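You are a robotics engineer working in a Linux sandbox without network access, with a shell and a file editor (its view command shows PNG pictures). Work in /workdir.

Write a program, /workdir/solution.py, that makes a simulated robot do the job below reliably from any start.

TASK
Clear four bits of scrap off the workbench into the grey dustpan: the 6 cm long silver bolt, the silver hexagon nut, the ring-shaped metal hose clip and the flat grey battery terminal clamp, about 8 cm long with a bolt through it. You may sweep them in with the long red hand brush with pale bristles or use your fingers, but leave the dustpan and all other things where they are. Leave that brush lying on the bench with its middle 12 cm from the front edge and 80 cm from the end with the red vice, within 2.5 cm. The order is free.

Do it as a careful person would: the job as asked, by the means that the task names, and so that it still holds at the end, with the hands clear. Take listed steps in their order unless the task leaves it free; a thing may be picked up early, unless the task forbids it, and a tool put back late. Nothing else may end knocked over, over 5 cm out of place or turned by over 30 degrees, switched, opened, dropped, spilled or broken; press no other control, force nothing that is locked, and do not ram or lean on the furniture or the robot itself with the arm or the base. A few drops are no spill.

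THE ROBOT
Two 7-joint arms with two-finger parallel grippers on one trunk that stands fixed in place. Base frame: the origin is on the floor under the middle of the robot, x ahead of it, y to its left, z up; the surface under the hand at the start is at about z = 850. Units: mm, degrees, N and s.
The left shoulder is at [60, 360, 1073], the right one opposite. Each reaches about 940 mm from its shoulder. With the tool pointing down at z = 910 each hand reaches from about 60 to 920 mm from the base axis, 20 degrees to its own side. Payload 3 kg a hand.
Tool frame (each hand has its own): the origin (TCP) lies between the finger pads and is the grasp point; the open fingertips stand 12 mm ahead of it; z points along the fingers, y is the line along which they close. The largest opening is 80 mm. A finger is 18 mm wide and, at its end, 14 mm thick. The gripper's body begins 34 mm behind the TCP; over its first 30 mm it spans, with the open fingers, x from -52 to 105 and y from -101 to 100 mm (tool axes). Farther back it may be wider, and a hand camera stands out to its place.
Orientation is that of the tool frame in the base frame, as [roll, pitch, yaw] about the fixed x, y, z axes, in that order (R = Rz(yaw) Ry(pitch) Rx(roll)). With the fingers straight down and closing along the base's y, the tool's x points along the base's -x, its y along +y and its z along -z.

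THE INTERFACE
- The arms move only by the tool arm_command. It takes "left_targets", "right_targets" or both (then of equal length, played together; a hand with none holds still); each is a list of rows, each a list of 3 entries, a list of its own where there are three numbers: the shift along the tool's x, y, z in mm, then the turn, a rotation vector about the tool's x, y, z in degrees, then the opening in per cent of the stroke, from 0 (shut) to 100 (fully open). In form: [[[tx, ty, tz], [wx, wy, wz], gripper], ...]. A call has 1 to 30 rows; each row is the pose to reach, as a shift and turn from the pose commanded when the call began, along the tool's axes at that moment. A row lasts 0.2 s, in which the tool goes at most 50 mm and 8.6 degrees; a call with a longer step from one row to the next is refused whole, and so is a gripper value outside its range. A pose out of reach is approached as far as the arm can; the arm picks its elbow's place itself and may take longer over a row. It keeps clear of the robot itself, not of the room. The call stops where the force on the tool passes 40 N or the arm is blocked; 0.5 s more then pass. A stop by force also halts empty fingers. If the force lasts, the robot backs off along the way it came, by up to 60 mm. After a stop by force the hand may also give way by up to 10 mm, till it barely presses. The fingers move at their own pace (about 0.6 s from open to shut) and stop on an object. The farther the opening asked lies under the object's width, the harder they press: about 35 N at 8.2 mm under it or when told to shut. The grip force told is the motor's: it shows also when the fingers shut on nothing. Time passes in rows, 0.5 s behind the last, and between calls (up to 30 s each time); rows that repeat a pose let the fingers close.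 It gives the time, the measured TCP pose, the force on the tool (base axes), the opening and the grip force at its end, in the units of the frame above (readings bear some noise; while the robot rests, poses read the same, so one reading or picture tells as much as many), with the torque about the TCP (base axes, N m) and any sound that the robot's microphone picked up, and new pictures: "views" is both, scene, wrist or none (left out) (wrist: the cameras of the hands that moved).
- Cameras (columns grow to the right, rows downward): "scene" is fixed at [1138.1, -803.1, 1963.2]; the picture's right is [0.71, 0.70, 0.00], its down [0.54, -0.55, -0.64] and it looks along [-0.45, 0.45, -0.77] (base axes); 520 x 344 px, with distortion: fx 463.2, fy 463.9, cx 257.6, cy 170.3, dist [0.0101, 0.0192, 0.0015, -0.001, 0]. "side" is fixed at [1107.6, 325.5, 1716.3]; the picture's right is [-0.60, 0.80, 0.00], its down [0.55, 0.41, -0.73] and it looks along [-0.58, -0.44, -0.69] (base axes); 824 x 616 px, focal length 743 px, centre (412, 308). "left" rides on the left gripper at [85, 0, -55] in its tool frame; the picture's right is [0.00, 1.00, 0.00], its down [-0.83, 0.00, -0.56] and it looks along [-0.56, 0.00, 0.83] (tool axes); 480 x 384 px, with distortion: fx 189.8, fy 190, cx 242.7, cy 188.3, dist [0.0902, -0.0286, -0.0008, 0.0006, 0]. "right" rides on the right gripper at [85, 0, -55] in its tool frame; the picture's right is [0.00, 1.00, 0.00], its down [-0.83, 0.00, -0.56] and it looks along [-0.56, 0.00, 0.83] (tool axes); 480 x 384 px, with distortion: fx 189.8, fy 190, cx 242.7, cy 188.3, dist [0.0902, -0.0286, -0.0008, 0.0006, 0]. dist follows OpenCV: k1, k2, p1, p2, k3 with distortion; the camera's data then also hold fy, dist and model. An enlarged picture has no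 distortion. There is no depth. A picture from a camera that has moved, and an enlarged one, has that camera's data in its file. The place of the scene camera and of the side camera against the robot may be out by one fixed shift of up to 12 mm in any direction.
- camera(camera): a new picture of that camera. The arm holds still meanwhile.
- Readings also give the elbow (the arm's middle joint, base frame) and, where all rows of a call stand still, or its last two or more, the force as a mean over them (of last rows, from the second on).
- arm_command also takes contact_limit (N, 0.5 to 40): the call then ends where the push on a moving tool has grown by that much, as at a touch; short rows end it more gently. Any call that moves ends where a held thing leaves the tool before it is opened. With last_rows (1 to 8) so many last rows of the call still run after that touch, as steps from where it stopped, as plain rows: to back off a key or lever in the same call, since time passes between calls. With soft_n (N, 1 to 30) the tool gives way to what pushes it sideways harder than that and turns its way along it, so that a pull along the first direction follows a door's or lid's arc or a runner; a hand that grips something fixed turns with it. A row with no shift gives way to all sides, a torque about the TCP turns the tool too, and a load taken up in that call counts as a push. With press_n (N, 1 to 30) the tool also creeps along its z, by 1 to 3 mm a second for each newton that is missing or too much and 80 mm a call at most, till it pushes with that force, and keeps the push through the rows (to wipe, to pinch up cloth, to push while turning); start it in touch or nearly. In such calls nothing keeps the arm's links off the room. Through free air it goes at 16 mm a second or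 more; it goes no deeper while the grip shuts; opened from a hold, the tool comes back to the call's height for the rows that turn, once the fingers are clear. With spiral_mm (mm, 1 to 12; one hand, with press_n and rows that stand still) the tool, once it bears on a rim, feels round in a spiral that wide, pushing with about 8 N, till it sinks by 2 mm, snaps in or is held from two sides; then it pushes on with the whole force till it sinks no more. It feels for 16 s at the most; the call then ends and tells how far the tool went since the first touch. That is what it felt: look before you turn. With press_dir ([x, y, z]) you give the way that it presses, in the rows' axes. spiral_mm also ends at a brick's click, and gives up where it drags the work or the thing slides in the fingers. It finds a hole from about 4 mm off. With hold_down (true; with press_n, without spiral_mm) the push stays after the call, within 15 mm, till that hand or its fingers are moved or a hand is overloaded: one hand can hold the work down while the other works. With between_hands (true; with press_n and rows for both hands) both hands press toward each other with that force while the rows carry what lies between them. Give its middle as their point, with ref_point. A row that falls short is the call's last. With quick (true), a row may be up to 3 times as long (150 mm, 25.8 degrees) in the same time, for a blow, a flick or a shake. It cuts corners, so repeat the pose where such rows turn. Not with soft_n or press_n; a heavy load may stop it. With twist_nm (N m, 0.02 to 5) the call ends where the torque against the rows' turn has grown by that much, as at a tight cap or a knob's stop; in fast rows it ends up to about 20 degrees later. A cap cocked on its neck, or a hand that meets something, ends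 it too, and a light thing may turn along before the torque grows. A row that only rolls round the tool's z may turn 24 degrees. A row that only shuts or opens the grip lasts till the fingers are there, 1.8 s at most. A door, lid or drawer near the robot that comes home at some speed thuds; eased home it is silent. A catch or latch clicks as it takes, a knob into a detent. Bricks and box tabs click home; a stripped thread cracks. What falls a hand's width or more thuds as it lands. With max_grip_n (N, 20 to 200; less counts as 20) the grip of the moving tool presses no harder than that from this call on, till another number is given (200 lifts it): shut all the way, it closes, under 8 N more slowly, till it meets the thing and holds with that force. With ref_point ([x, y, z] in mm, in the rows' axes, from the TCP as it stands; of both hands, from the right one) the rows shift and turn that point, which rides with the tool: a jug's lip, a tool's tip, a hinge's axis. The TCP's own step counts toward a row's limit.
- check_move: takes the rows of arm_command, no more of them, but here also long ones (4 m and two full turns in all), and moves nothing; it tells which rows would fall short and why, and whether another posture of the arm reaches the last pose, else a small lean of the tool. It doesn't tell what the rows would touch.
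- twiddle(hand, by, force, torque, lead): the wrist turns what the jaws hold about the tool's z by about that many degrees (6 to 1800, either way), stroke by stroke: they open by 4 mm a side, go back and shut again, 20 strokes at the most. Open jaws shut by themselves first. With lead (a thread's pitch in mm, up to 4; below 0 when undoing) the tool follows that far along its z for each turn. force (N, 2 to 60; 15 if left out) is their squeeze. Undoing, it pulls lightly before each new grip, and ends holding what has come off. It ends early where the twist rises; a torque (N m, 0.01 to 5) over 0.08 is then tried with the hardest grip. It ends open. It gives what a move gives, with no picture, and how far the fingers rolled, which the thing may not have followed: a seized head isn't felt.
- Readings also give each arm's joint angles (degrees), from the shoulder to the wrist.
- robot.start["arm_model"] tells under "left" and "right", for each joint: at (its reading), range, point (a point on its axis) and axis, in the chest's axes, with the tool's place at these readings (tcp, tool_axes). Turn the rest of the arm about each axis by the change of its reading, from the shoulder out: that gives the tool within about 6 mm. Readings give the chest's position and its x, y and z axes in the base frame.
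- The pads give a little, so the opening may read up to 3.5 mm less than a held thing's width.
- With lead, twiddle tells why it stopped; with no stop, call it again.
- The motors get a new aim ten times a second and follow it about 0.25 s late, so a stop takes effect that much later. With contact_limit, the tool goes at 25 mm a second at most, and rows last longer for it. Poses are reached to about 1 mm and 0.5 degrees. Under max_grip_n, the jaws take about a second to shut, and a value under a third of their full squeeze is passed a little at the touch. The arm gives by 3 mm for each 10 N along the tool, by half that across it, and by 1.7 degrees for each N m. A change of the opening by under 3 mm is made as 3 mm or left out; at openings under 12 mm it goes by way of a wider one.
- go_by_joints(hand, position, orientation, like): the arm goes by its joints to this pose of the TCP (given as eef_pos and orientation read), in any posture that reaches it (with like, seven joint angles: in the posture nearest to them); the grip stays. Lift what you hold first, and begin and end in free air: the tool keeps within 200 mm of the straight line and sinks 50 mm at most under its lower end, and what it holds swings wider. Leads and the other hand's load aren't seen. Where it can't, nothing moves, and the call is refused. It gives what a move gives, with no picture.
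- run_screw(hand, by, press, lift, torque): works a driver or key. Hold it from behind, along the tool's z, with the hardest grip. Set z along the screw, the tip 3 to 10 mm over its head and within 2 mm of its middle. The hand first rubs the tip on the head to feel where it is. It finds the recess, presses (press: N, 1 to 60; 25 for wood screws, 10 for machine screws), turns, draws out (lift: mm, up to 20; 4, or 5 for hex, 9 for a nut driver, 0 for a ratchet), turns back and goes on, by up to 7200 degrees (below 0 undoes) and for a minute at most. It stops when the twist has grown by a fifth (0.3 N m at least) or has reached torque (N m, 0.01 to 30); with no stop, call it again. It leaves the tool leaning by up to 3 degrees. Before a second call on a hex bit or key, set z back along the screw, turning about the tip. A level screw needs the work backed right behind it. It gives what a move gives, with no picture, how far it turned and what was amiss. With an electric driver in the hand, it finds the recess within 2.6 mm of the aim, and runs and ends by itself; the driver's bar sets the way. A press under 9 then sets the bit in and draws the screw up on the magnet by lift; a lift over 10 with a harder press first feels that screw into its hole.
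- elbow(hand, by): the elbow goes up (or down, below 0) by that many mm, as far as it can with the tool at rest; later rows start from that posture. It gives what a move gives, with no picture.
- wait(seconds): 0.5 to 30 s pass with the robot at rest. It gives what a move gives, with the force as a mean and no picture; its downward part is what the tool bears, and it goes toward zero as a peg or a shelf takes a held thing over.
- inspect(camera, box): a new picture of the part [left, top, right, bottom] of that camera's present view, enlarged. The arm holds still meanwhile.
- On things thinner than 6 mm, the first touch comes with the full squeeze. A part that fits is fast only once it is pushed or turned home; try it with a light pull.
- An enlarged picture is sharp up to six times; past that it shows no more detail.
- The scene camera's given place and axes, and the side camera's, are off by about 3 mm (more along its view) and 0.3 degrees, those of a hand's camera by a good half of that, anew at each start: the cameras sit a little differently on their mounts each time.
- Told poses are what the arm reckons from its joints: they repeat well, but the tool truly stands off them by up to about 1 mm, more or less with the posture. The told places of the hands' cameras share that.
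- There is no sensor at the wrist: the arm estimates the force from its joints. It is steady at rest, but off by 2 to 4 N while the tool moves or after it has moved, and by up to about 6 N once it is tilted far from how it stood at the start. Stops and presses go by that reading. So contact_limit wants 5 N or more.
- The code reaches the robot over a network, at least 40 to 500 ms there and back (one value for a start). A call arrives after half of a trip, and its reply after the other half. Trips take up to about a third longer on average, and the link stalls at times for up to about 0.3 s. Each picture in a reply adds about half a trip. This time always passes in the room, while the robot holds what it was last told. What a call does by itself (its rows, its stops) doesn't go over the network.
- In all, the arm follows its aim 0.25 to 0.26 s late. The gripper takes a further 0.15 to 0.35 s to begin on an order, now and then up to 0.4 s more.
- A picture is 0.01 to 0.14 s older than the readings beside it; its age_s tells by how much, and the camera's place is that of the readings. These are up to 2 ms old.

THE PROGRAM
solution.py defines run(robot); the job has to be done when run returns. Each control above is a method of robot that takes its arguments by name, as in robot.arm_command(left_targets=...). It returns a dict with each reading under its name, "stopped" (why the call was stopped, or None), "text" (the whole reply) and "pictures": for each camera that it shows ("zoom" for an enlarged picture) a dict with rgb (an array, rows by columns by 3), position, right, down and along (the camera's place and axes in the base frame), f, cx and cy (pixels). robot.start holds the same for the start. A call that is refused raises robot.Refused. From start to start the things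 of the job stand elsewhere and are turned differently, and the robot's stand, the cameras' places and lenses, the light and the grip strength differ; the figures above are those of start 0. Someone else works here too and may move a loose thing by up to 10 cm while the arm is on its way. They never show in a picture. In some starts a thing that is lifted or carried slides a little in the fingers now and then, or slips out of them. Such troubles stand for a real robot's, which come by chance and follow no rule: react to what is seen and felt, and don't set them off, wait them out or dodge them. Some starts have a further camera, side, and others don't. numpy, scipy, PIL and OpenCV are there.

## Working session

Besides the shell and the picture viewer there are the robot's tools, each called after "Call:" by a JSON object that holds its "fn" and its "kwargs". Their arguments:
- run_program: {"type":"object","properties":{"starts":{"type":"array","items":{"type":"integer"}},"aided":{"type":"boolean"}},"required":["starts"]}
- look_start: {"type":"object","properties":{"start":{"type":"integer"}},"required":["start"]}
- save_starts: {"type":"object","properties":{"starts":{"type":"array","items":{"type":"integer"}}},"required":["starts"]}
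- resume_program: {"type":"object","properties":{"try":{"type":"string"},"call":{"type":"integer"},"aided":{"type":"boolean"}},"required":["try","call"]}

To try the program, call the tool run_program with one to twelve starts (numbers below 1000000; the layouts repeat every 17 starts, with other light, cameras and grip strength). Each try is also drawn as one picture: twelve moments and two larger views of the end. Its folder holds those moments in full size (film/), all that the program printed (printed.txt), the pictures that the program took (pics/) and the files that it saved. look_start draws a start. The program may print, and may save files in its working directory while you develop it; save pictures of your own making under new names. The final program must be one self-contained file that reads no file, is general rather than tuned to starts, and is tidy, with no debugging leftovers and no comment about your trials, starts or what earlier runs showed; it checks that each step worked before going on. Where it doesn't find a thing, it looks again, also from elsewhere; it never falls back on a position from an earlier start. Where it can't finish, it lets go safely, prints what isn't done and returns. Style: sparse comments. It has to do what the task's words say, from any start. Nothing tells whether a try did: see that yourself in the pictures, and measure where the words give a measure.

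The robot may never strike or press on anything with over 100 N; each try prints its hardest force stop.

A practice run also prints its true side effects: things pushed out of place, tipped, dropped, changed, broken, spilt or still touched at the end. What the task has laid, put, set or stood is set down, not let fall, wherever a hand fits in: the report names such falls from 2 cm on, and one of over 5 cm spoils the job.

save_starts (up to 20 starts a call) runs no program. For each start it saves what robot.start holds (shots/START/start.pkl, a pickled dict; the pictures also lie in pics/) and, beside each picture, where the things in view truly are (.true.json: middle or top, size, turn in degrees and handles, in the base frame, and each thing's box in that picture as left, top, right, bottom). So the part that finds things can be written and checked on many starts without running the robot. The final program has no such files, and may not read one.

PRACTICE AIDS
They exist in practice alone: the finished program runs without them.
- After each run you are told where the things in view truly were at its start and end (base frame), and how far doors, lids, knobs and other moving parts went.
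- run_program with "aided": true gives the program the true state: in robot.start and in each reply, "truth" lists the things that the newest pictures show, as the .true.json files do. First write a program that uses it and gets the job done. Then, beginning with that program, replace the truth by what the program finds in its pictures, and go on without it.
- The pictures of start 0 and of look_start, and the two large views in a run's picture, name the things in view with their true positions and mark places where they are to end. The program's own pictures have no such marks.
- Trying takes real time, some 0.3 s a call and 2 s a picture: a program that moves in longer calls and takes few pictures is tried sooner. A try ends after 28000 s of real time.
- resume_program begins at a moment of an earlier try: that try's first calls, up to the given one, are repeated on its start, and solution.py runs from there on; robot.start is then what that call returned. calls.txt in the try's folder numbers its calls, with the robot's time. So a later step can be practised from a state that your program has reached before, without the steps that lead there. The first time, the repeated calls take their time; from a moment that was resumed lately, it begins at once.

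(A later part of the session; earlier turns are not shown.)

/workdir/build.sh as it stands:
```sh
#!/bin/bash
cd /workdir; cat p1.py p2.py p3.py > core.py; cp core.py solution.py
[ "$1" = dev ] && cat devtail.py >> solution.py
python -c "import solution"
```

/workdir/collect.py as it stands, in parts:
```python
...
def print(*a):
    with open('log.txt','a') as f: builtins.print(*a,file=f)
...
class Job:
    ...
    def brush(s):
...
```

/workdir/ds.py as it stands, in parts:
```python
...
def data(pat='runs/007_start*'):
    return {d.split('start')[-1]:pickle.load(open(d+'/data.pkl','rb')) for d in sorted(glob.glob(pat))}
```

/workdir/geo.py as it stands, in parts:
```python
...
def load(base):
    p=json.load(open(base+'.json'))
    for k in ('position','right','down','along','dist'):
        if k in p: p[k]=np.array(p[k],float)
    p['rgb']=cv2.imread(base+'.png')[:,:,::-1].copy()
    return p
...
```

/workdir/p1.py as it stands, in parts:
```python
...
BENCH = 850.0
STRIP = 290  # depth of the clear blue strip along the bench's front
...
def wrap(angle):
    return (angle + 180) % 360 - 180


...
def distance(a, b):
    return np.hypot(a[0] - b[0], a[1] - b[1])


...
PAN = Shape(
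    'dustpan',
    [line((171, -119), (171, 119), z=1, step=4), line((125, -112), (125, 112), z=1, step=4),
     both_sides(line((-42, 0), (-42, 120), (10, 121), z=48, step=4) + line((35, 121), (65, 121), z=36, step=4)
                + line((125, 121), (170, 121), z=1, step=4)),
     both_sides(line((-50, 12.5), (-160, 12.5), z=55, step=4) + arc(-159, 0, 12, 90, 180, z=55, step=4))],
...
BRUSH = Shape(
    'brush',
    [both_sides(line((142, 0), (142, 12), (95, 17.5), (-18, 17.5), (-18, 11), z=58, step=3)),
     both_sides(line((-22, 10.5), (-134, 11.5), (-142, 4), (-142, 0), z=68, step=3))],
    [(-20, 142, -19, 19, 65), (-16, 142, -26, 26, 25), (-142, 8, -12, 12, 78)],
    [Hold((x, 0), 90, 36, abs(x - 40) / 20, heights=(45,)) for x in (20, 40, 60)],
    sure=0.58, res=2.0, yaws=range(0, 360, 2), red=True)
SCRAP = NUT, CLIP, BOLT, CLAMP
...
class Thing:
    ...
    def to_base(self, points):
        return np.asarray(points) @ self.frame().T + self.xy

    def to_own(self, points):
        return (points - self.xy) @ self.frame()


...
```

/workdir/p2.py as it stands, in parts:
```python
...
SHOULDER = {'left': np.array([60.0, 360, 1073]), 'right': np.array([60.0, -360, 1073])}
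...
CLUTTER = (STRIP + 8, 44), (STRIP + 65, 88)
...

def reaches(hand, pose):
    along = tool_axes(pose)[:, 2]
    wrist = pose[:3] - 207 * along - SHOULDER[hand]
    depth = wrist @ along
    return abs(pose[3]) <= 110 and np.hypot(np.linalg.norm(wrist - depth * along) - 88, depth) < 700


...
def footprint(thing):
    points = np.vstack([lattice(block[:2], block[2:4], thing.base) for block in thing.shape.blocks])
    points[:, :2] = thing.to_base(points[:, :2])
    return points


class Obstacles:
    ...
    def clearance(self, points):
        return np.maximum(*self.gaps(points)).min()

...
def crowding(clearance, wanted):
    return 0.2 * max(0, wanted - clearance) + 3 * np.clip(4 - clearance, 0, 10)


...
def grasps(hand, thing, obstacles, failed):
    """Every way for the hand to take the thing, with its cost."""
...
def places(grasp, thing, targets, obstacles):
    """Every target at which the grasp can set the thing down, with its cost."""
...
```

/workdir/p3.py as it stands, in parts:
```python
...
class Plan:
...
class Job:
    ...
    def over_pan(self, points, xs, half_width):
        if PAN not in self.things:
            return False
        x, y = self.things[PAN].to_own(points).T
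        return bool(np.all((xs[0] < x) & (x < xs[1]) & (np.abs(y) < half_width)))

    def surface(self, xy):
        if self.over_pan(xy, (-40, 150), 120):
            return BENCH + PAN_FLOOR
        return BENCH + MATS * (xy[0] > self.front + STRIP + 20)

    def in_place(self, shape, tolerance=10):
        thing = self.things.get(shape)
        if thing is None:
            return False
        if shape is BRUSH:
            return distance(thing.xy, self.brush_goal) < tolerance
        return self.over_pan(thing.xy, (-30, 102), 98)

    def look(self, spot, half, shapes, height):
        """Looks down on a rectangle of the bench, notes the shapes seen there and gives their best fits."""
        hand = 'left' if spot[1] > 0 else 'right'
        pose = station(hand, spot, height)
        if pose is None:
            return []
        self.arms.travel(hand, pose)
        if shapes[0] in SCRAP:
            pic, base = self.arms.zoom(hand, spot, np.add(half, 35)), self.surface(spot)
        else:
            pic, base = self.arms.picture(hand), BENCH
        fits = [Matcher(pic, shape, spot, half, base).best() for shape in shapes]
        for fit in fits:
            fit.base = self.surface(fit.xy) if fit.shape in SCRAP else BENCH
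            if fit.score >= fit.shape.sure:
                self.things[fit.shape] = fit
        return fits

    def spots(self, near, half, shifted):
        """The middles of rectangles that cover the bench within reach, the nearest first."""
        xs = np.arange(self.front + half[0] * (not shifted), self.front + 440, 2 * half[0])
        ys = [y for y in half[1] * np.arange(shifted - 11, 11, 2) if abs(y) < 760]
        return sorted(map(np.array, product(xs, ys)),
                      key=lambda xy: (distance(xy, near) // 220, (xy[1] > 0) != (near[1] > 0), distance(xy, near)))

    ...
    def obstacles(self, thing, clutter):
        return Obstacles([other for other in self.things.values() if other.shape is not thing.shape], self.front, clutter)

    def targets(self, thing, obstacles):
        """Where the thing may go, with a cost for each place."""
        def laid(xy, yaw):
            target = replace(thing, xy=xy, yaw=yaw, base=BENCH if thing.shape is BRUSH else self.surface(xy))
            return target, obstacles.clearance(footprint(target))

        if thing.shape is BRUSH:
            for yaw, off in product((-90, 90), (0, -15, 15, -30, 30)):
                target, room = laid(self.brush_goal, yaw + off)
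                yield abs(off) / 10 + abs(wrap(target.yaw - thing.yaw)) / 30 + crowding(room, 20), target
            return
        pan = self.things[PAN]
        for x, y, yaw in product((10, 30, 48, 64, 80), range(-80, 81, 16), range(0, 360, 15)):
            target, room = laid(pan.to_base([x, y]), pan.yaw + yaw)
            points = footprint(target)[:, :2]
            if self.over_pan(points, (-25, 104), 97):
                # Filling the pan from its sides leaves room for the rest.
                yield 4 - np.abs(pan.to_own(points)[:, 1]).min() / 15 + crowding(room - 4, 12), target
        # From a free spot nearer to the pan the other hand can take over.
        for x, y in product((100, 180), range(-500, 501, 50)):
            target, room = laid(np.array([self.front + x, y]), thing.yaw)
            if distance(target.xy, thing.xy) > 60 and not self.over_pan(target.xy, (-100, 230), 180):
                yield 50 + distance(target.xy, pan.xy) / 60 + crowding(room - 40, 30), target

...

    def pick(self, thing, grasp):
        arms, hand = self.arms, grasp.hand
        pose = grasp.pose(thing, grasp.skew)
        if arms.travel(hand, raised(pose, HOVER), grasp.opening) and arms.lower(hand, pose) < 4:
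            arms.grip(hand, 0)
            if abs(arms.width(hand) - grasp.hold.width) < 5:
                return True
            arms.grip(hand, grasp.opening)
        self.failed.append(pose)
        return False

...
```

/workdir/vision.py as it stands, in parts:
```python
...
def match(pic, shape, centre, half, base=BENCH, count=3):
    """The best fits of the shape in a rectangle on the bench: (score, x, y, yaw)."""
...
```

View /workdir/pics/plan.png

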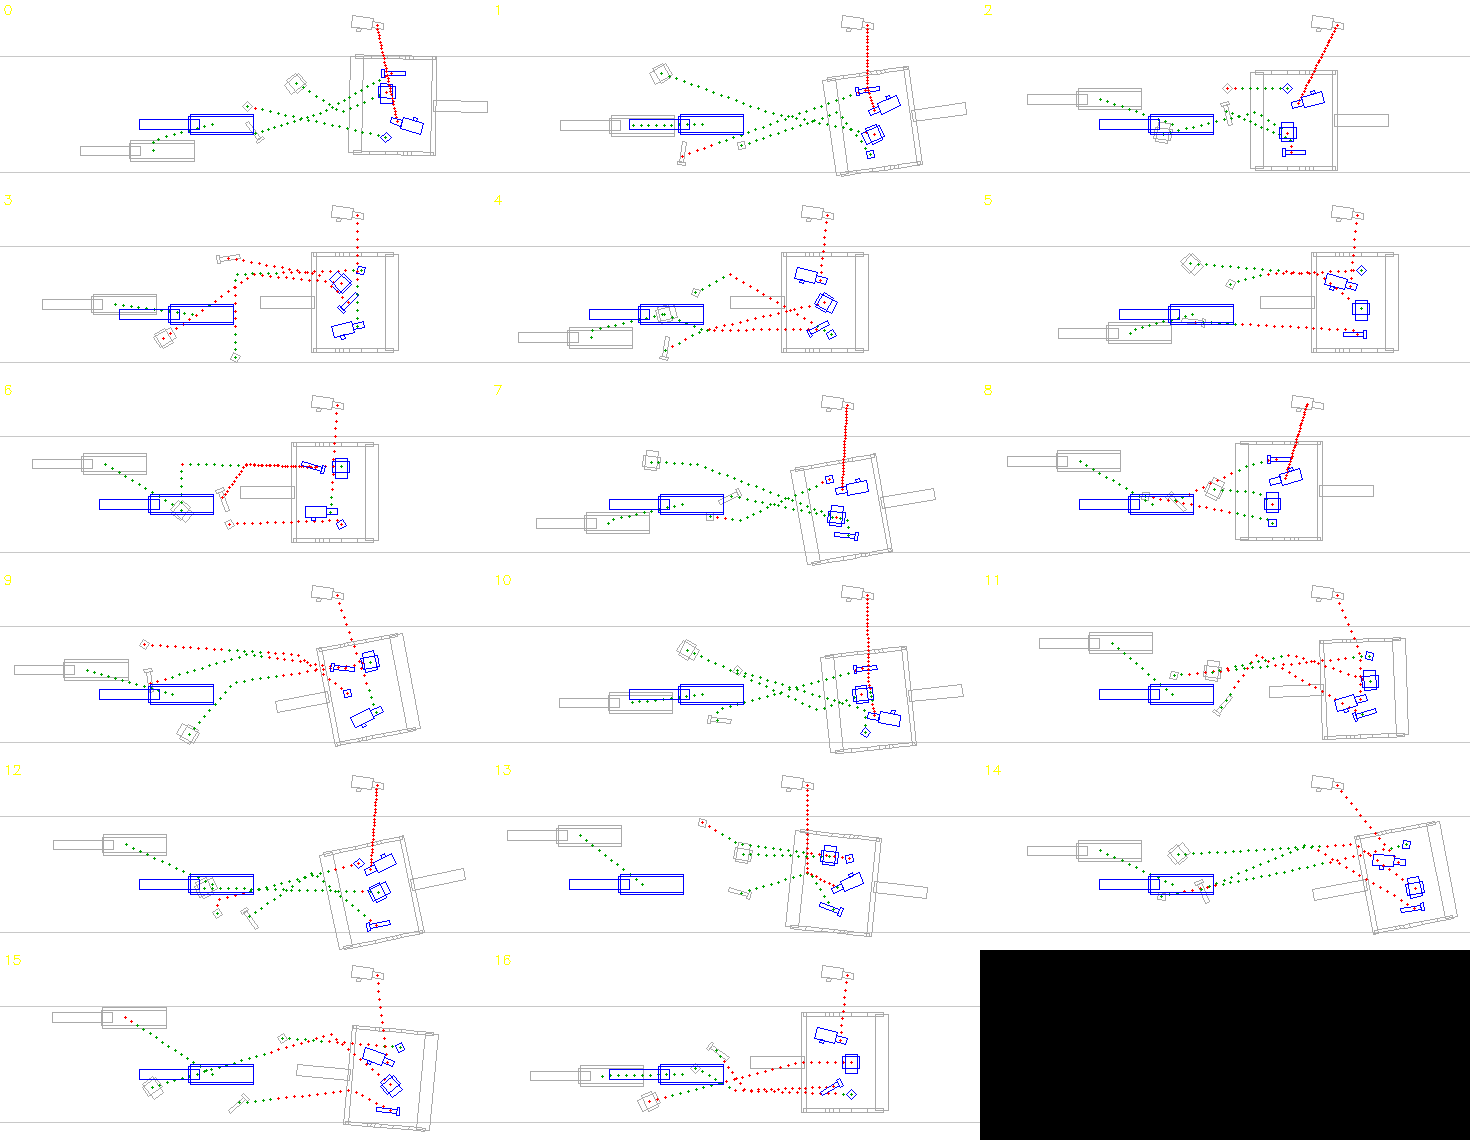

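```bash
cd /workdir && python - <<'EOF'
s=open('p3.py').read()
a=s.index("    def targets(self"); b=s.index("    def pick(self")
s=s[:a]+'''    def laid(self, thing, xy, yaw):
        return replace(thing, xy=xy, yaw=yaw, base=self.surface(xy) if thing.shape in SCRAP else BENCH)

    def brush_targets(self, brush, obstacles):
        for yaw, off in product((-90, 90), (0, -15, 15, -30, 30)):
            target = self.laid(brush, self.brush_goal, yaw + off)
            room = obstacles.clearance(footprint(target))
            yield abs(off) / 10 + abs(wrap(target.yaw - brush.yaw)) / 30 + crowding(room, 20), target

    def pan_targets(self, thing, obstacles):
        pan = self.things[PAN]
        for x, y, yaw in product((10, 30, 48, 64, 80), range(-80, 81, 16), range(0, 360, 15)):
            target = self.laid(thing, pan.to_base([x, y]), pan.yaw + yaw)
            points = footprint(target)
            if self.over_pan(points[:, :2], (-25, 104), 97):
                # Filling the pan from its sides leaves room for the rest.
                aside = np.abs(pan.to_own(points[:, :2])[:, 1]).min()
                yield 4 - aside / 15 + crowding(obstacles.clearance(points) - 4, 12), target

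    def handover_targets(self, thing, obstacles):
        """Free spots nearer to the pan, from which the other hand can go on."""
        pan = self.things[PAN]
        for x, y in product((100, 180), range(-500, 501, 50)):
            target = self.laid(thing, np.array([self.front + x, y]), thing.yaw)
            left = distance(target.xy, pan.xy)
            if 220 < left < distance(thing.xy, pan.xy) - 60:
                yield 12 + left / 60 + crowding(obstacles.clearance(footprint(target)) - 40, 30), target

    def plan(self, shape):
        thing = self.things.get(shape)
        if thing is None or PAN not in self.things or self.in_place(shape):
            return None
        there = self.obstacles(thing, CLUTTER)
        around = there if thing.xy[0] < self.front + STRIP + 20 else self.obstacles(thing, ())
        targets = list((self.brush_targets if shape is BRUSH else self.pan_targets)(thing, there))
        plans = []
        for hand in SHOULDER:
            spare = list(self.handover_targets(thing, there)) if shape in SCRAP and hand != hand_for(self.things[PAN].xy) else []
            for cost, grasp in sorted(grasps(hand, thing, around, self.failed), key=lambda way: way[0])[:3]:
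                cost += distance(SHOULDER[hand], thing.xy) / 200
                plans += [Plan(cost + more, thing, grasp, target) for more, target in places(grasp, thing, targets + spare, there)]
        return min(plans, key=lambda plan: plan.cost, default=None)

'''+s[b:]
s=s.replace("hand = 'left' if spot[1] > 0 else 'right'","hand = hand_for(spot)")
s=s.replace("(xy[1] > 0) != (near[1] > 0)","hand_for(xy) != hand_for(near)")
open('p3.py','w').write(s)
s=open('p2.py').read()
s=s.replace("def reaches(","def hand_for(xy):\n    return 'left' if xy[1] > 0 else 'right'\n\n\ndef reaches(")
open('p2.py','w').write(s)
s=open('p1.py').read()
s=s.replace("heights=(45,))","heights=(45, 51))")
open('p1.py','w').write(s)
EOF
./build.sh dev
cat > rep.py <<'EOF'
import sys,glob,re,pickle,numpy as np
from core import turn
for d in sorted(glob.glob(f'runs/{sys.argv[1]}_start*'),key=lambda d:int(d.split('start')[-1])):
    try: L=open(d+'/log.txt').read().split('\n')
    except FileNotFoundError: print(d,'no log'); continue
    ev=[]
    for l in L:
        if l.startswith('SHIFT'):
            m=re.match(r'SHIFT .*?(\w+) cost (\S+) (\w).* pitch (\S+)',l); ev.append(f'{m[1]}/{m[3]}:{float(m[2]):.0f}'+(f'p{m[4]}' if m[4]!='0' else ''))
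        elif 'PICKFAIL' in l: ev.append('FAIL')
        elif 'NOTFOUND' in l: ev.append(l.strip())
        elif 'STOP' in l: ev.append('slip' if 'left the tool' in l else 'touch' if 'as much as was asked' in l else 'STOP!')
        elif 'FALSE' in l or 'MISS' in l:
            ev+= [f"<{l.split()[1]} {m[0]} {m[1]} {m[2]}>" for m in re.findall(r'\[(\w+) (\S+) \[[^\]]*\][^\]]*? (FALSE|MISS)\]',l)]
    D=pickle.load(open(d+'/data.pkl','rb')); T=D['truth']
    print(d.split('start')[-1],'looks',len(D['pics']),' '.join(ev),L[-2][:7])
EOF
```

```text
(no output)
```

Call:
{"fn": "run_program", "kwargs": {"starts": [0,1,2,3,8,9], "aided": true}}

```text
start 0: the program ran to its end; ended at 336 s after 146 calls; force stops 0; side effects: none; picture: runs/009_start0/film.png
truly, at the start (base frame, mm): bolt middle [562.0, -74.0, 859.0], turned 37.0 degrees; dustpan top [628.0, -447.0, 855.0], turned 89.0 degrees; nut middle [625.0, -57.0, 854.0], turned 137.0 degrees; hose clip middle [681.0, -177.0, 856.0], turned -139.0 degrees; battery terminal clamp middle [832.0, -358.0, 859.0], turned -98.0 degrees; hand brush middle [514.0, 218.0, 889.0], turned -90.0 degrees; cover bolt middle [770.0, 86.0, 884.0], turned -90.0 degrees; dustpan middle [627.0, -485.0, 882.0], turned 89.0 degrees; cover bolt middle [803.0, -34.0, 884.0], turned -90.0 degrees; plastic tag middle [780.0, 15.0, 851.0], turned -90.0 degrees; small washer middle [774.0, 210.0, 853.0], turned -90.0 degrees; cover bolt middle [859.0, 175.0, 884.0], turned -90.0 degrees; black card end middle [815.0, 218.0, 853.0], turned to 0.0 degrees (shut 0.0, open 150.0); flywheel middle [891.0, 54.0, 875.0], turned -90.0 degrees; purple battery pack release button middle [873.0, 266.0, 895.0], slid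 to -0.0 (shut 0.0, open 3.0)
truly, at the end (base frame, mm): bolt middle [565.0, -425.0, 863.0], turned 73.0 degrees; dustpan top [628.0, -447.0, 855.0], turned 89.0 degrees; nut middle [708.0, -406.0, 858.0], turned 119.0 degrees; hose clip middle [655.0, -410.0, 860.0], turned -91.0 degrees; battery terminal clamp middle [594.0, -456.0, 860.0], turned 71.0 degrees; hand brush middle [581.0, 66.0, 889.0], turned -90.0 degrees; terminal clamp bolt middle [592.0, -476.0, 861.0], turned to -0.0 degrees (shut 0.0, open 720.0); vice jaw middle [470.0, 760.0, 920.0], slid to 0.0 (shut 0.0, open 80.0); dustpan middle [627.0, -485.0, 882.0], turned 89.0 degrees; vice screw bar middle [395.0, 760.0, 896.0], turned to 0.0 degrees (shut 0.0, open 200.0)
truly, parts that move: black card end turns from 0 (shut) to 150 (open) degrees: 0 at the start, 0 to 0 on the way, 0 at the end; purple battery pack release button slides from 0 (shut) to 3 (open) mm: -0 at the start, -0 to -0 on the way, -0 at the end; vice jaw slides from 0 (shut) to 80 (open) mm: 0 at the start, 0 to 0 on the way, 0 at the end; vice screw bar turns from 0 (shut) to 200 (open) degrees: 0 at the start, 0 to 0 on the way, 0 at the end; parts scale tare button slides from 0 (shut) to 2 (open) mm: -0 at the start, -0 to -0 on the way, -0 at the end; round cream release button slides from 0 (shut) to 4 (open) mm: -0 at the start, -0 to -0 on the way, -0 at the end; terminal clamp bolt turns from 0 (shut) to 720 (open) degrees: -0 at the start, -0 to -0 on the way, -0 at the end; spare purple pack release button slides from 0 (shut) to 3 (open) mm: -0 at the start, -0 to -0 on the way, -0 at the end
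Done: the scrap is in the dustpan and the brush is at its place.

start 1: the program ran to its end; ended at 428 s after 178 calls; force stops 0; side effects: none; picture: runs/009_start1/film.png
truly, at the start (base frame, mm): bolt middle [457.0, 79.0, 859.0], turned -8.0 degrees; dustpan top [541.0, -421.0, 855.0], turned 98.0 degrees; nut middle [477.0, -68.0, 854.0], turned -171.0 degrees; hose clip middle [656.0, 135.0, 856.0], turned -149.0 degrees; battery terminal clamp middle [782.0, -358.0, 859.0], turned -98.0 degrees; hand brush middle [527.0, 242.0, 889.0], turned -90.0 degrees; workbench top top [930.0, -120.0, 850.0], turned -90.0 degrees; dustpan middle [546.0, -458.0, 882.0], turned 98.0 degrees; cover bolt middle [720.0, 86.0, 884.0], turned -90.0 degrees; small washer middle [724.0, 210.0, 853.0], turned -90.0 degrees; cover bolt middle [809.0, 175.0, 884.0], turned -90.0 degrees; plastic tag middle [731.0, -219.0, 851.0], turned -90.0 degrees; purple battery pack release button middle [823.0, 266.0, 895.0], slid to -0.0 (shut 0.0, open 3.0); black card end middle [765.0, 218.0, 853.0], turned to 0.0 degrees (shut 0.0, open 150.0); terminal clamp bolt middle [781.0, -338.0, 861.0], turned to -0.0 degrees (shut 0.0, open 720.0); round cream release button middle [824.0, -336.0, 900.0], slid to -0.0 (shut 0.0, open 4.0)
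truly, at the end (base frame, mm): bolt middle [454.0, -405.0, 863.0], turned -83.0 degrees; dustpan top [541.0, -421.0, 855.0], turned 98.0 degrees; nut middle [613.0, -368.0, 858.0], turned -172.0 degrees; hose clip middle [600.0, -415.0, 860.0], turned -171.0 degrees; battery terminal clamp middle [502.0, -417.0, 860.0], turned 76.0 degrees; hand brush middle [531.0, 66.0, 889.0], turned -90.0 degrees; terminal clamp bolt middle [501.0, -437.0, 862.0], turned to -0.0 degrees (shut 0.0, open 720.0); dustpan middle [546.0, -458.0, 882.0], turned 98.0 degrees; vice screw bar middle [345.0, 760.0, 896.0], turned to 0.0 degrees (shut 0.0, open 200.0); spare purple pack release button middle [753.0, -602.0, 892.0], slid to -0.0 (shut 0.0, open 3.0); parts scale tare button middle [739.0, 470.0, 869.0], slid to -0.0 (shut 0.0, open 2.0)
truly, parts that move: purple battery pack release button slides from 0 (shut) to 3 (open) mm: -0 at the start, -0 to -0 on the way, -0 at the end; black card end turns from 0 (shut) to 150 (open) degrees: 0 at the start, 0 to 0 on the way, 0 at the end; terminal clamp bolt turns from 0 (shut) to 720 (open) degrees: -0 at the start, -0 to -0 on the way, -0 at the end; round cream release button slides from 0 (shut) to 4 (open) mm: -0 at the start, -0 to -0 on the way, -0 at the end; vice screw bar turns from 0 (shut) to 200 (open) degrees: 0 at the start, 0 to 0 on the way, 0 at the end; parts scale tare button slides from 0 (shut) to 2 (open) mm: -0 at the start, -0 to -0 on the way, -0 at the end; spare purple pack release button slides from 0 (shut) to 3 (open) mm: -0 at the start, -0 to -0 on the way, -0 at the end; vice jaw slides from 0 (shut) to 80 (open) mm: 0 at the start, 0 to 0 on the way, 0 at the end
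Done: the scrap is in the dustpan and the brush is at its place.

start 2: the program ran to its end; ended at 550 s after 226 calls; force stops 0; side effects: none; picture: runs/009_start2/film.png
truly, at the start (base frame, mm): bolt middle [557.0, -57.0, 859.0], turned -166.0 degrees; dustpan top [540.0, -250.0, 855.0], turned 90.0 degrees; nut middle [619.0, -58.0, 854.0], turned 46.0 degrees; hose clip middle [510.0, 103.0, 856.0], turned 82.0 degrees; battery terminal clamp middle [782.0, -308.0, 859.0], turned -98.0 degrees; hand brush middle [593.0, 300.0, 889.0], turned -90.0 degrees; workbench top top [930.0, -70.0, 850.0], turned -90.0 degrees; small washer middle [724.0, 260.0, 853.0], turned -90.0 degrees; cover bolt middle [720.0, 136.0, 884.0], turned -90.0 degrees; purple battery pack release button middle [823.0, 316.0, 895.0], slid to -0.0 (shut 0.0, open 3.0); black card end middle [765.0, 268.0, 853.0], turned to 0.0 degrees (shut 0.0, open 150.0); cover bolt middle [809.0, 225.0, 884.0], turned -90.0 degrees; dustpan middle [540.0, -288.0, 882.0], turned 90.0 degrees; flattened wiper sleeve middle [831.0, 266.0, 853.0], turned -90.0 degrees; purple battery pack middle [869.0, 306.0, 878.0], turned -102.0 degrees; parts scale tare button middle [739.0, 520.0, 869.0], slid to -0.0 (shut 0.0, open 2.0)
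truly, at the end (base frame, mm): bolt middle [459.0, -224.0, 863.0], turned -91.0 degrees; dustpan top [540.0, -250.0, 855.0], turned 90.0 degrees; nut middle [619.0, -209.0, 858.0], turned 45.0 degrees; hose clip middle [512.0, -210.0, 860.0], turned 92.0 degrees; battery terminal clamp middle [587.0, -260.0, 860.0], turned 102.0 degrees; hand brush middle [437.0, 139.0, 880.0], turned -87.0 degrees; vice jaw middle [420.0, 810.0, 920.0], slid to 0.0 (shut 0.0, open 80.0); spare purple pack release button middle [753.0, -552.0, 892.0], slid to -0.0 (shut 0.0, open 3.0); parts scale tare button middle [739.0, 520.0, 869.0], slid to -0.0 (shut 0.0, open 2.0)
truly, parts that move: purple battery pack release button slides from 0 (shut) to 3 (open) mm: -0 at the start, -0 to -0 on the way, -0 at the end; black card end turns from 0 (shut) to 150 (open) degrees: 0 at the start, 0 to 0 on the way, 0 at the end; parts scale tare button slides from 0 (shut) to 2 (open) mm: -0 at the start, -0 to -0 on the way, -0 at the end; vice jaw slides from 0 (shut) to 80 (open) mm: 0 at the start, 0 to 0 on the way, 0 at the end; spare purple pack release button slides from 0 (shut) to 3 (open) mm: -0 at the start, -0 to -0 on the way, -0 at the end; vice screw bar turns from 0 (shut) to 200 (open) degrees: 0 at the start, 0 to 0 on the way, 0 at the end; round cream release button slides from 0 (shut) to 4 (open) mm: -0 at the start, -0 to -0 on the way, -0 at the end; terminal clamp bolt turns from 0 (shut) to 720 (open) degrees: -0 at the start, -0 to -0 on the way, -0 at the end
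Not done: the brush was not found

start 3: the program ran to its end; ended at 359 s after 142 calls; force stops 0; side effects: none; picture: runs/009_start3/film.png
truly, at the start (base frame, mm): bolt middle [621.0, -10.0, 859.0], turned -81.0 degrees; dustpan top [510.0, -300.0, 855.0], turned -90.0 degrees; nut middle [372.0, -27.0, 854.0], turned 64.0 degrees; hose clip middle [423.0, 148.0, 856.0], turned 33.0 degrees; battery terminal clamp middle [732.0, -308.0, 859.0], turned -98.0 degrees; hand brush middle [505.0, 312.0, 889.0], turned -90.0 degrees; workbench top top [880.0, -70.0, 850.0], turned -90.0 degrees; dustpan middle [510.0, -262.0, 882.0], turned -90.0 degrees; purple battery pack release button middle [773.0, 316.0, 895.0], slid to -0.0 (shut 0.0, open 3.0); small washer middle [674.0, 260.0, 853.0], turned -90.0 degrees; cover bolt middle [759.0, 225.0, 884.0], turned -90.0 degrees; black card end middle [715.0, 268.0, 853.0], turned to 0.0 degrees (shut 0.0, open 150.0); cover bolt middle [670.0, 136.0, 884.0], turned -90.0 degrees; round cream release button middle [774.0, -286.0, 900.0], slid to -0.0 (shut 0.0, open 4.0); terminal clamp bolt middle [731.0, -288.0, 861.0], turned to -0.0 degrees (shut 0.0, open 720.0); plastic tag middle [681.0, -169.0, 851.0], turned -90.0 degrees
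truly, at the end (base frame, mm): bolt middle [460.0, -273.0, 862.0], turned 14.0 degrees; dustpan top [510.0, -300.0, 855.0], turned -90.0 degrees; nut middle [428.0, -347.0, 858.0], turned 60.0 degrees; hose clip middle [495.0, -331.0, 860.0], turned 30.0 degrees; battery terminal clamp middle [574.0, -310.0, 860.0], turned -107.0 degrees; hand brush middle [482.0, 120.0, 889.0], turned -90.0 degrees; workbench top top [880.0, -70.0, 850.0], turned -90.0 degrees; spare purple pack release button middle [703.0, -552.0, 892.0], slid to -0.0 (shut 0.0, open 3.0); parts scale tare button middle [689.0, 520.0, 869.0], slid to -0.0 (shut 0.0, open 2.0); dustpan middle [510.0, -262.0, 882.0], turned -90.0 degrees; vice jaw middle [370.0, 810.0, 920.0], slid to 0.0 (shut 0.0, open 80.0); sponge middle [710.0, -660.0, 866.0]; terminal clamp bolt middle [576.0, -289.0, 862.0], turned to -0.0 degrees (shut 0.0, open 720.0); spare purple pack middle [750.0, -545.0, 875.0], turned -82.0 degrees
truly, parts that move: purple battery pack release button slides from 0 (shut) to 3 (open) mm: -0 at the start, -0 to -0 on the way, -0 at the end; black card end turns from 0 (shut) to 150 (open) degrees: 0 at the start, 0 to 0 on the way, 0 at the end; round cream release button slides from 0 (shut) to 4 (open) mm: -0 at the start, -0 to -0 on the way, -0 at the end; terminal clamp bolt turns from 0 (shut) to 720 (open) degrees: -0 at the start, -0 to -0 on the way, -0 at the end; black card end turns from 0 (shut) to 150 (open) degrees: 0 at the start, 0 to 0 on the way, 0 at the end; parts scale tare button slides from 0 (shut) to 2 (open) mm: -0 at the start, -0 to -0 on the way, -0 at the end; black card end turns from 0 (shut) to 150 (open) degrees: 0 at the start, 0 to 0 on the way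, 0 at the end; vice jaw slides from 0 (shut) to 80 (open) mm: 0 at the start, 0 to 0 on the way, 0 at the end
Done: the scrap is in the dustpan and the brush is at its place.

start 8: the program ran to its end; ended at 408 s after 151 calls; force stops 0; side effects: none; picture: runs/009_start8/film.png
truly, at the start (base frame, mm): bolt middle [535.0, 69.0, 859.0], turned -134.0 degrees; dustpan top [563.0, -212.0, 855.0], turned 90.0 degrees; nut middle [551.0, 147.0, 854.0], turned 173.0 degrees; hose clip middle [570.0, -27.0, 856.0], turned 65.0 degrees; battery terminal clamp middle [782.0, -258.0, 859.0], turned -98.0 degrees; hand brush middle [638.0, 351.0, 889.0], turned -90.0 degrees; dustpan middle [563.0, -250.0, 882.0], turned 90.0 degrees; cover bolt middle [720.0, 186.0, 884.0], turned -90.0 degrees; small washer middle [724.0, 310.0, 853.0], turned -90.0 degrees; plastic tag middle [731.0, -119.0, 851.0], turned -90.0 degrees; round cream release button middle [824.0, -236.0, 900.0], slid to -0.0 (shut 0.0, open 4.0); black card end middle [765.0, 318.0, 853.0], turned to 0.0 degrees (shut 0.0, open 150.0); terminal clamp bolt middle [781.0, -238.0, 861.0], turned to -0.0 degrees (shut 0.0, open 720.0); cover bolt middle [809.0, 275.0, 884.0], turned -90.0 degrees; red box flap middle [777.0, -240.0, 851.0], turned -90.0 degrees; pressure plate middle [836.0, -61.0, 894.0], turned -90.0 degrees
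truly, at the end (base frame, mm): bolt middle [642.0, -186.0, 863.0], turned -91.0 degrees; dustpan top [563.0, -212.0, 855.0], turned 90.0 degrees; nut middle [481.0, -172.0, 858.0], turned 120.0 degrees; hose clip middle [534.0, -173.0, 860.0], turned 78.0 degrees; battery terminal clamp middle [591.0, -229.0, 860.0], turned 85.0 degrees; hand brush middle [528.0, 166.0, 889.0], turned -90.0 degrees; spare purple pack release button middle [753.0, -502.0, 892.0], slid to -0.0 (shut 0.0, open 3.0); parts scale tare button middle [739.0, 570.0, 869.0], slid to -0.0 (shut 0.0, open 2.0)
truly, parts that move: round cream release button slides from 0 (shut) to 4 (open) mm: -0 at the start, -0 to -0 on the way, -0 at the end; black card end turns from 0 (shut) to 150 (open) degrees: 0 at the start, 0 to 0 on the way, 0 at the end; terminal clamp bolt turns from 0 (shut) to 720 (open) degrees: -0 at the start, -0 to -0 on the way, -0 at the end; purple battery pack release button slides from 0 (shut) to 3 (open) mm: -0 at the start, -0 to -0 on the way, -0 at the end; spare purple pack release button slides from 0 (shut) to 3 (open) mm: -0 at the start, -0 to -0 on the way, -0 at the end; parts scale tare button slides from 0 (shut) to 2 (open) mm: -0 at the start, -0 to -0 on the way, -0 at the end; vice jaw slides from 0 (shut) to 80 (open) mm: 0 at the start, 0 to 0 on the way, 0 at the end; vice screw bar turns from 0 (shut) to 200 (open) degrees: 0 at the start, 0 to 0 on the way, 0 at the end
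Done: the scrap is in the dustpan and the brush is at its place.

start 9: the program ran to its end; ended at 1697 s after 978 calls; force stops 0; side effects: none; picture: runs/009_start9/film.png
truly, at the start (base frame, mm): bolt middle [615.0, 187.0, 859.0], turned -170.0 degrees; dustpan top [588.0, -336.0, 855.0], turned -79.0 degrees; nut middle [705.0, 200.0, 854.0], turned -120.0 degrees; hose clip middle [482.0, 92.0, 856.0], turned 149.0 degrees; battery terminal clamp middle [832.0, -258.0, 859.0], turned -98.0 degrees; hand brush middle [641.0, 383.0, 889.0], turned -90.0 degrees; workbench top top [980.0, -20.0, 850.0], turned -90.0 degrees; dustpan middle [581.0, -298.0, 882.0], turned -79.0 degrees; cover bolt middle [770.0, 186.0, 884.0], turned -90.0 degrees; small washer middle [774.0, 310.0, 853.0], turned -90.0 degrees; round cream release button middle [874.0, -236.0, 900.0], slid to -0.0 (shut 0.0, open 4.0); plastic tag middle [781.0, -119.0, 851.0], turned -90.0 degrees; terminal clamp bolt middle [831.0, -238.0, 861.0], turned to -0.0 degrees (shut 0.0, open 720.0)
truly, at the end (base frame, mm): bolt middle [647.0, -297.0, 862.0], turned -94.0 degrees; dustpan top [588.0, -336.0, 855.0], turned -79.0 degrees; nut middle [660.0, -321.0, 862.0], turned -85.0 degrees; hose clip middle [667.0, -365.0, 860.0], turned 101.0 degrees; battery terminal clamp middle [529.0, -358.0, 860.0], turned -66.0 degrees; hand brush middle [576.0, 167.0, 889.0], turned -90.0 degrees; workbench top top [980.0, -20.0, 850.0], turned -90.0 degrees; terminal clamp bolt middle [517.0, -341.0, 862.0], turned to -0.0 degrees (shut 0.0, open 720.0); dustpan middle [581.0, -298.0, 882.0], turned -79.0 degrees
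truly, parts that move: round cream release button slides from 0 (shut) to 4 (open) mm: -0 at the start, -0 to -0 on the way, -0 at the end; terminal clamp bolt turns from 0 (shut) to 720 (open) degrees: -0 at the start, -0 to -0 on the way, -0 at the end; vice jaw slides from 0 (shut) to 80 (open) mm: 0 at the start, 0 to 0 on the way, 0 at the end; parts scale tare button slides from 0 (shut) to 2 (open) mm: -0 at the start, -0 to -0 on the way, -0 at the end; vice screw bar turns from 0 (shut) to 200 (open) degrees: 0 at the start, 0 to 0 on the way, 0 at the end; spare purple pack release button slides from 0 (shut) to 3 (open) mm: -0 at the start, -0 to -0 on the way, -0 at the end; black card end turns from 0 (shut) to 150 (open) degrees: 0 at the start, 0 to 0 on the way, 0 at the end; purple battery pack release button slides from 0 (shut) to 3 (open) mm: -0 at the start, -0 to -0 on the way, -0 at the end
Not done: the nut was not found
```

```bash
cd /workdir; python rep.py 009; grep -n -A22 "SHIFT brush" runs/009_start2/log.txt | cut -c1-190 | head -40; grep -A18 "SHIFT nut" runs/009_start9/log.txt | cut -c1-190 | tail -22
```

```text
0 looks 46 nut/r:3 bolt/r:5 clip/r:9 clamp/r:12p15 brush/l:3 cpu 74.
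1 looks 54 nut/r:2 bolt/r:5 clamp/r:8p-15 slip clamp/r:10 touch FAIL clamp/r:12 touch FAIL clip/r:12p-15 clamp/r:14p-15 brush/l:3 cpu 96.
2 looks 78 nut/r:3 bolt/r:4 clip/l:7 clamp/r:10p-15 brush/l:4 touch <28 brush 0.53 MISS> <29 brush 0.48 MISS> <33 brush 0.34 MISS> NOTFOUND ['brush'] <42 brush 0.48 MISS> <46 brush 0.34 MISS> NOTFOUND ['brush'] <55 brush 0.48 MISS> <59 brush 0.35 MISS> NOTFOUND ['brush'] <68 brush 0.48 MISS> <72 brush 0.36 MISS> NOTFOUND ['brush'] cpu 112
3 looks 39 nut/r:2 touch clamp/r:6p-15 clip/r:11 slip clip/r:8 bolt/r:15p-15 <30 clip 0.56 MISS> brush/l:3 <36 clip 0.57 MISS> cpu 79.
8 looks 41 nut/l:3 bolt/r:5 clip/r:8 clamp/r:13 touch FAIL clamp/r:14 touch FAIL clamp/r:15p-15 brush/l:4 touch brush/l:3 cpu 80.
9 looks 444 clip/r:5 clamp/r:6p-15 bolt/r:12p-15 <30 bolt 0.31 MISS> <31 bolt 0.31 MISS> <71 bolt 0.31 MISS> NOTFOUND ['bolt'] nut/l:21 nut/r:7p-15 touch <112 nut 0.44 MISS> <114 nut 0.41 MISS> <155 nut 0.42 MISS> NOTFOUND ['nut'] brush/l:4 <196 nut 0.45 MISS> <198 nut 0.39 MISS> <200 bolt 0.31 MISS> <241 nut 0.42 MISS> <241 bolt 0.39 MISS> NOTFOUND ['nut'] <280 nut 0.45 MISS> <282 nut 0.44 MISS> <284 bolt 0.31 MISS> <324 nut 0.44 MISS> <324 bolt 0.31 MISS> NOTFOUND ['nut'] <363 nut 0.45 MISS> <365 nut 0.43 MISS> <367 bolt 0.30 MISS> <407 nut 0.44 MISS> <407 bolt 0.31 MISS> NOTFOUND ['nut'] cpu 151
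132:SHIFT brush cost 3.6 left (40, 0) 90 pitch 0 h 45 skew 0 [592.0, 258.0, 907.0, 90.0, 0.0] -> pan [408.0, 11.0] [528.0, 79.0, 907.0, 90.0, 0.0]
133-    264.6 l 17  [591, 259, 966] [-180, 0, -90] w 60.1 0.1 F [-0.3, -0.2, 0.7]  
134-    267.8 l 12 g [592, 258, 906] [180, 0, -90] w 60.1 0.0 F [-1.0, 0.7, 1.8]  
135-    269.6 l 3  [592, 258, 906] [-180, 0, -90] w 36.0 23.6 F [-0.7, 0.6, 0.8]  
136-      TRUTH brush [592.0, 300.0, 850.0, -90.0, 928.0] -> [592.0, 299.0, 860.0, -90.0, 938.0] tilt 0
137-    271.0 l 1  [592, 258, 916] [-180, 0, -90] w 36.0 24.1 F [-0.1, 0.7, -2.6]  
138-      TRUTH brush [592.0, 299.0, 860.0, -90.0, 938.0] -> [530.0, 142.0, 848.0, -90.0, 930.0] tilt 7
139-    273.8 l 10  [528, 79, 917] [180, 0, -90] w 36.4 23.8 F [-1.4, 2.5, 3.1]  
140-    275.1 l 2 g [529, 79, 917] [180, 0, -90] w 36.4 24.1 F [-1.3, 1.6, 0.5] STOP stopped in row 2 (left hand): the force on the tool changed by as much as was asked; the commanded pose n
141-      TRUTH brush [531.0, 142.0, 848.0, -90.0, 930.0] -> [526.0, 142.0, 847.0, -89.0, 931.0] tilt 14
142-    276.9 l 3  [529, 79, 917] [180, 0, -90] w 50.0 0.1 F [-1.6, 2.3, 0.0]  
143-      TRUTH brush [526.0, 142.0, 847.0, -89.0, 931.0] -> [437.0, 139.0, 833.0, -87.0, 928.0] tilt 177
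144-    278.0 l 2  [528, 79, 965] [-180, 0, -90] w 50.0 0.0 F [-1.6, 0.3, 0.1]  
145- find ['brush']
146-    282.2 l 17  [597, 118, 1165] [180, -15, 180] w 79.9 0.0 F [-2.4, 1.8, 0.4]  
147-  look 28 [529, 119] 390 [brush 0.53 [447, 131] -88 e12.9 MISS]
148-    285.6 l 6  [626, 250, 1165] [-180, -15, 180] w 79.9 0.1 F [-1.0, 1.1, 1.1]  
149-  look 29 [558, 250] 390 [brush 0.48 [450, 135] -89 e13.5 MISS]
150-    289.9 l 10  [430, 479, 1180] [180, 0, 180] w 79.9 0.0 F [-1.5, -0.2, -0.4]  
151-    293.8 r 12  [626, -251, 1165] [180, -15, 180] w 79.9 0.1 F [-1.5, 1.0, 0.5]  
152-  look 30 [558, -250] 390 brush 0.14
153-    298.4 r 12  [430, -560, 1180] [-180, 0, -180] w 79.9 0.1 F [-0.9, 0.0, 0.9]  
154-    301.6 l 10  [609, 735, 1168] [-180, -12, -180] w 79.9 0.0 F [-1.5, 2.0, 0.9]  
    534.4 r 9  [687, -61, 1120] [-180, -11, 180] w 79.7 0.1 F [-0.5, -0.5, 0.1]  
  look 109 [637, -50] 340 [nut 0.90 [640, -53] 1 e2.9]
--
SHIFT nut cost 7.0 right (0, 0) 90 pitch -15 h 1.5 skew 0 [640.0, -53.0, 865.0, 1.0, -15.0] -> pan [30.0, 64.0] [651.0, -318.0, 869.0, 86.0, -15.0]
    543.4 r 7  [640, -52, 966] [180, 15, -179] w 38.9 0.0 F [1.4, 0.5, 0.3]  
    548.4 r 21 g [641, -53, 865] [180, 15, -179] w 38.9 0.1 F [1.5, -1.2, 0.5]  
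    550.1 r 3  [641, -54, 865] [180, 15, -179] w 15.4 27.4 F [1.4, -1.0, 0.7]  
      TRUTH nut [638.0, -53.0, 850.0, -117.0, 858.0] -> [638.0, -54.0, 863.0, -117.0, 871.0] tilt 0
    551.4 r 2  [641, -54, 878] [180, 15, -179] w 15.4 27.1 F [0.0, -0.3, -0.1]  
      TRUTH nut [638.0, -54.0, 863.0, -117.0, 871.0] -> [650.0, -320.0, 880.0, -32.0, 888.0] tilt 0
    555.1 r 15  [650, -316, 895] [-180, 15, -94] w 15.4 26.9 F [0.9, -1.3, 1.8]  
      TRUTH nut [650.0, -320.0, 880.0, -32.0, 888.0] -> [651.0, -322.0, 863.0, -33.0, 873.0] tilt 4
    557.1 r 6 g [651, -319, 879] [-180, 15, -94] w 15.4 26.5 F [2.3, -0.3, 1.1] STOP stopped in row 6 (right hand): the force on the tool changed by as much as was asked; the commanded pose 
      TRUTH nut [651.0, -322.0, 863.0, -33.0, 873.0] -> [660.0, -321.0, 850.0, -85.0, 874.0] tilt 90
    558.9 r 3  [650, -318, 879] [-180, 15, -94] w 31.6 0.2 F [2.2, -0.9, 1.0]  
    560.4 r 4  [650, -318, 965] [-180, 15, -94] w 31.6 0.0 F [2.1, -1.2, 0.4]  
 find ['dustpan']
    564.6 r 17  [651, -302, 1165] [-180, -15, -180] w 79.9 0.1 F [0.7, -1.2, -0.2]  
  look 111 [582, -301] 390 [dustpan 0.73 [582, -301] -79 e3.3]
 find ['nut']
    568.6 r 5  [719, -318, 1115] [180, -15, -180] w 79.9 0.1 F [0.0, 0.3, 2.1]  
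  look 112 [651, -319] 340 [nut 0.44 [662, -322] 16 e1.9 MISS] [clip 0.77 [665, -368] 99 e2.9]
```

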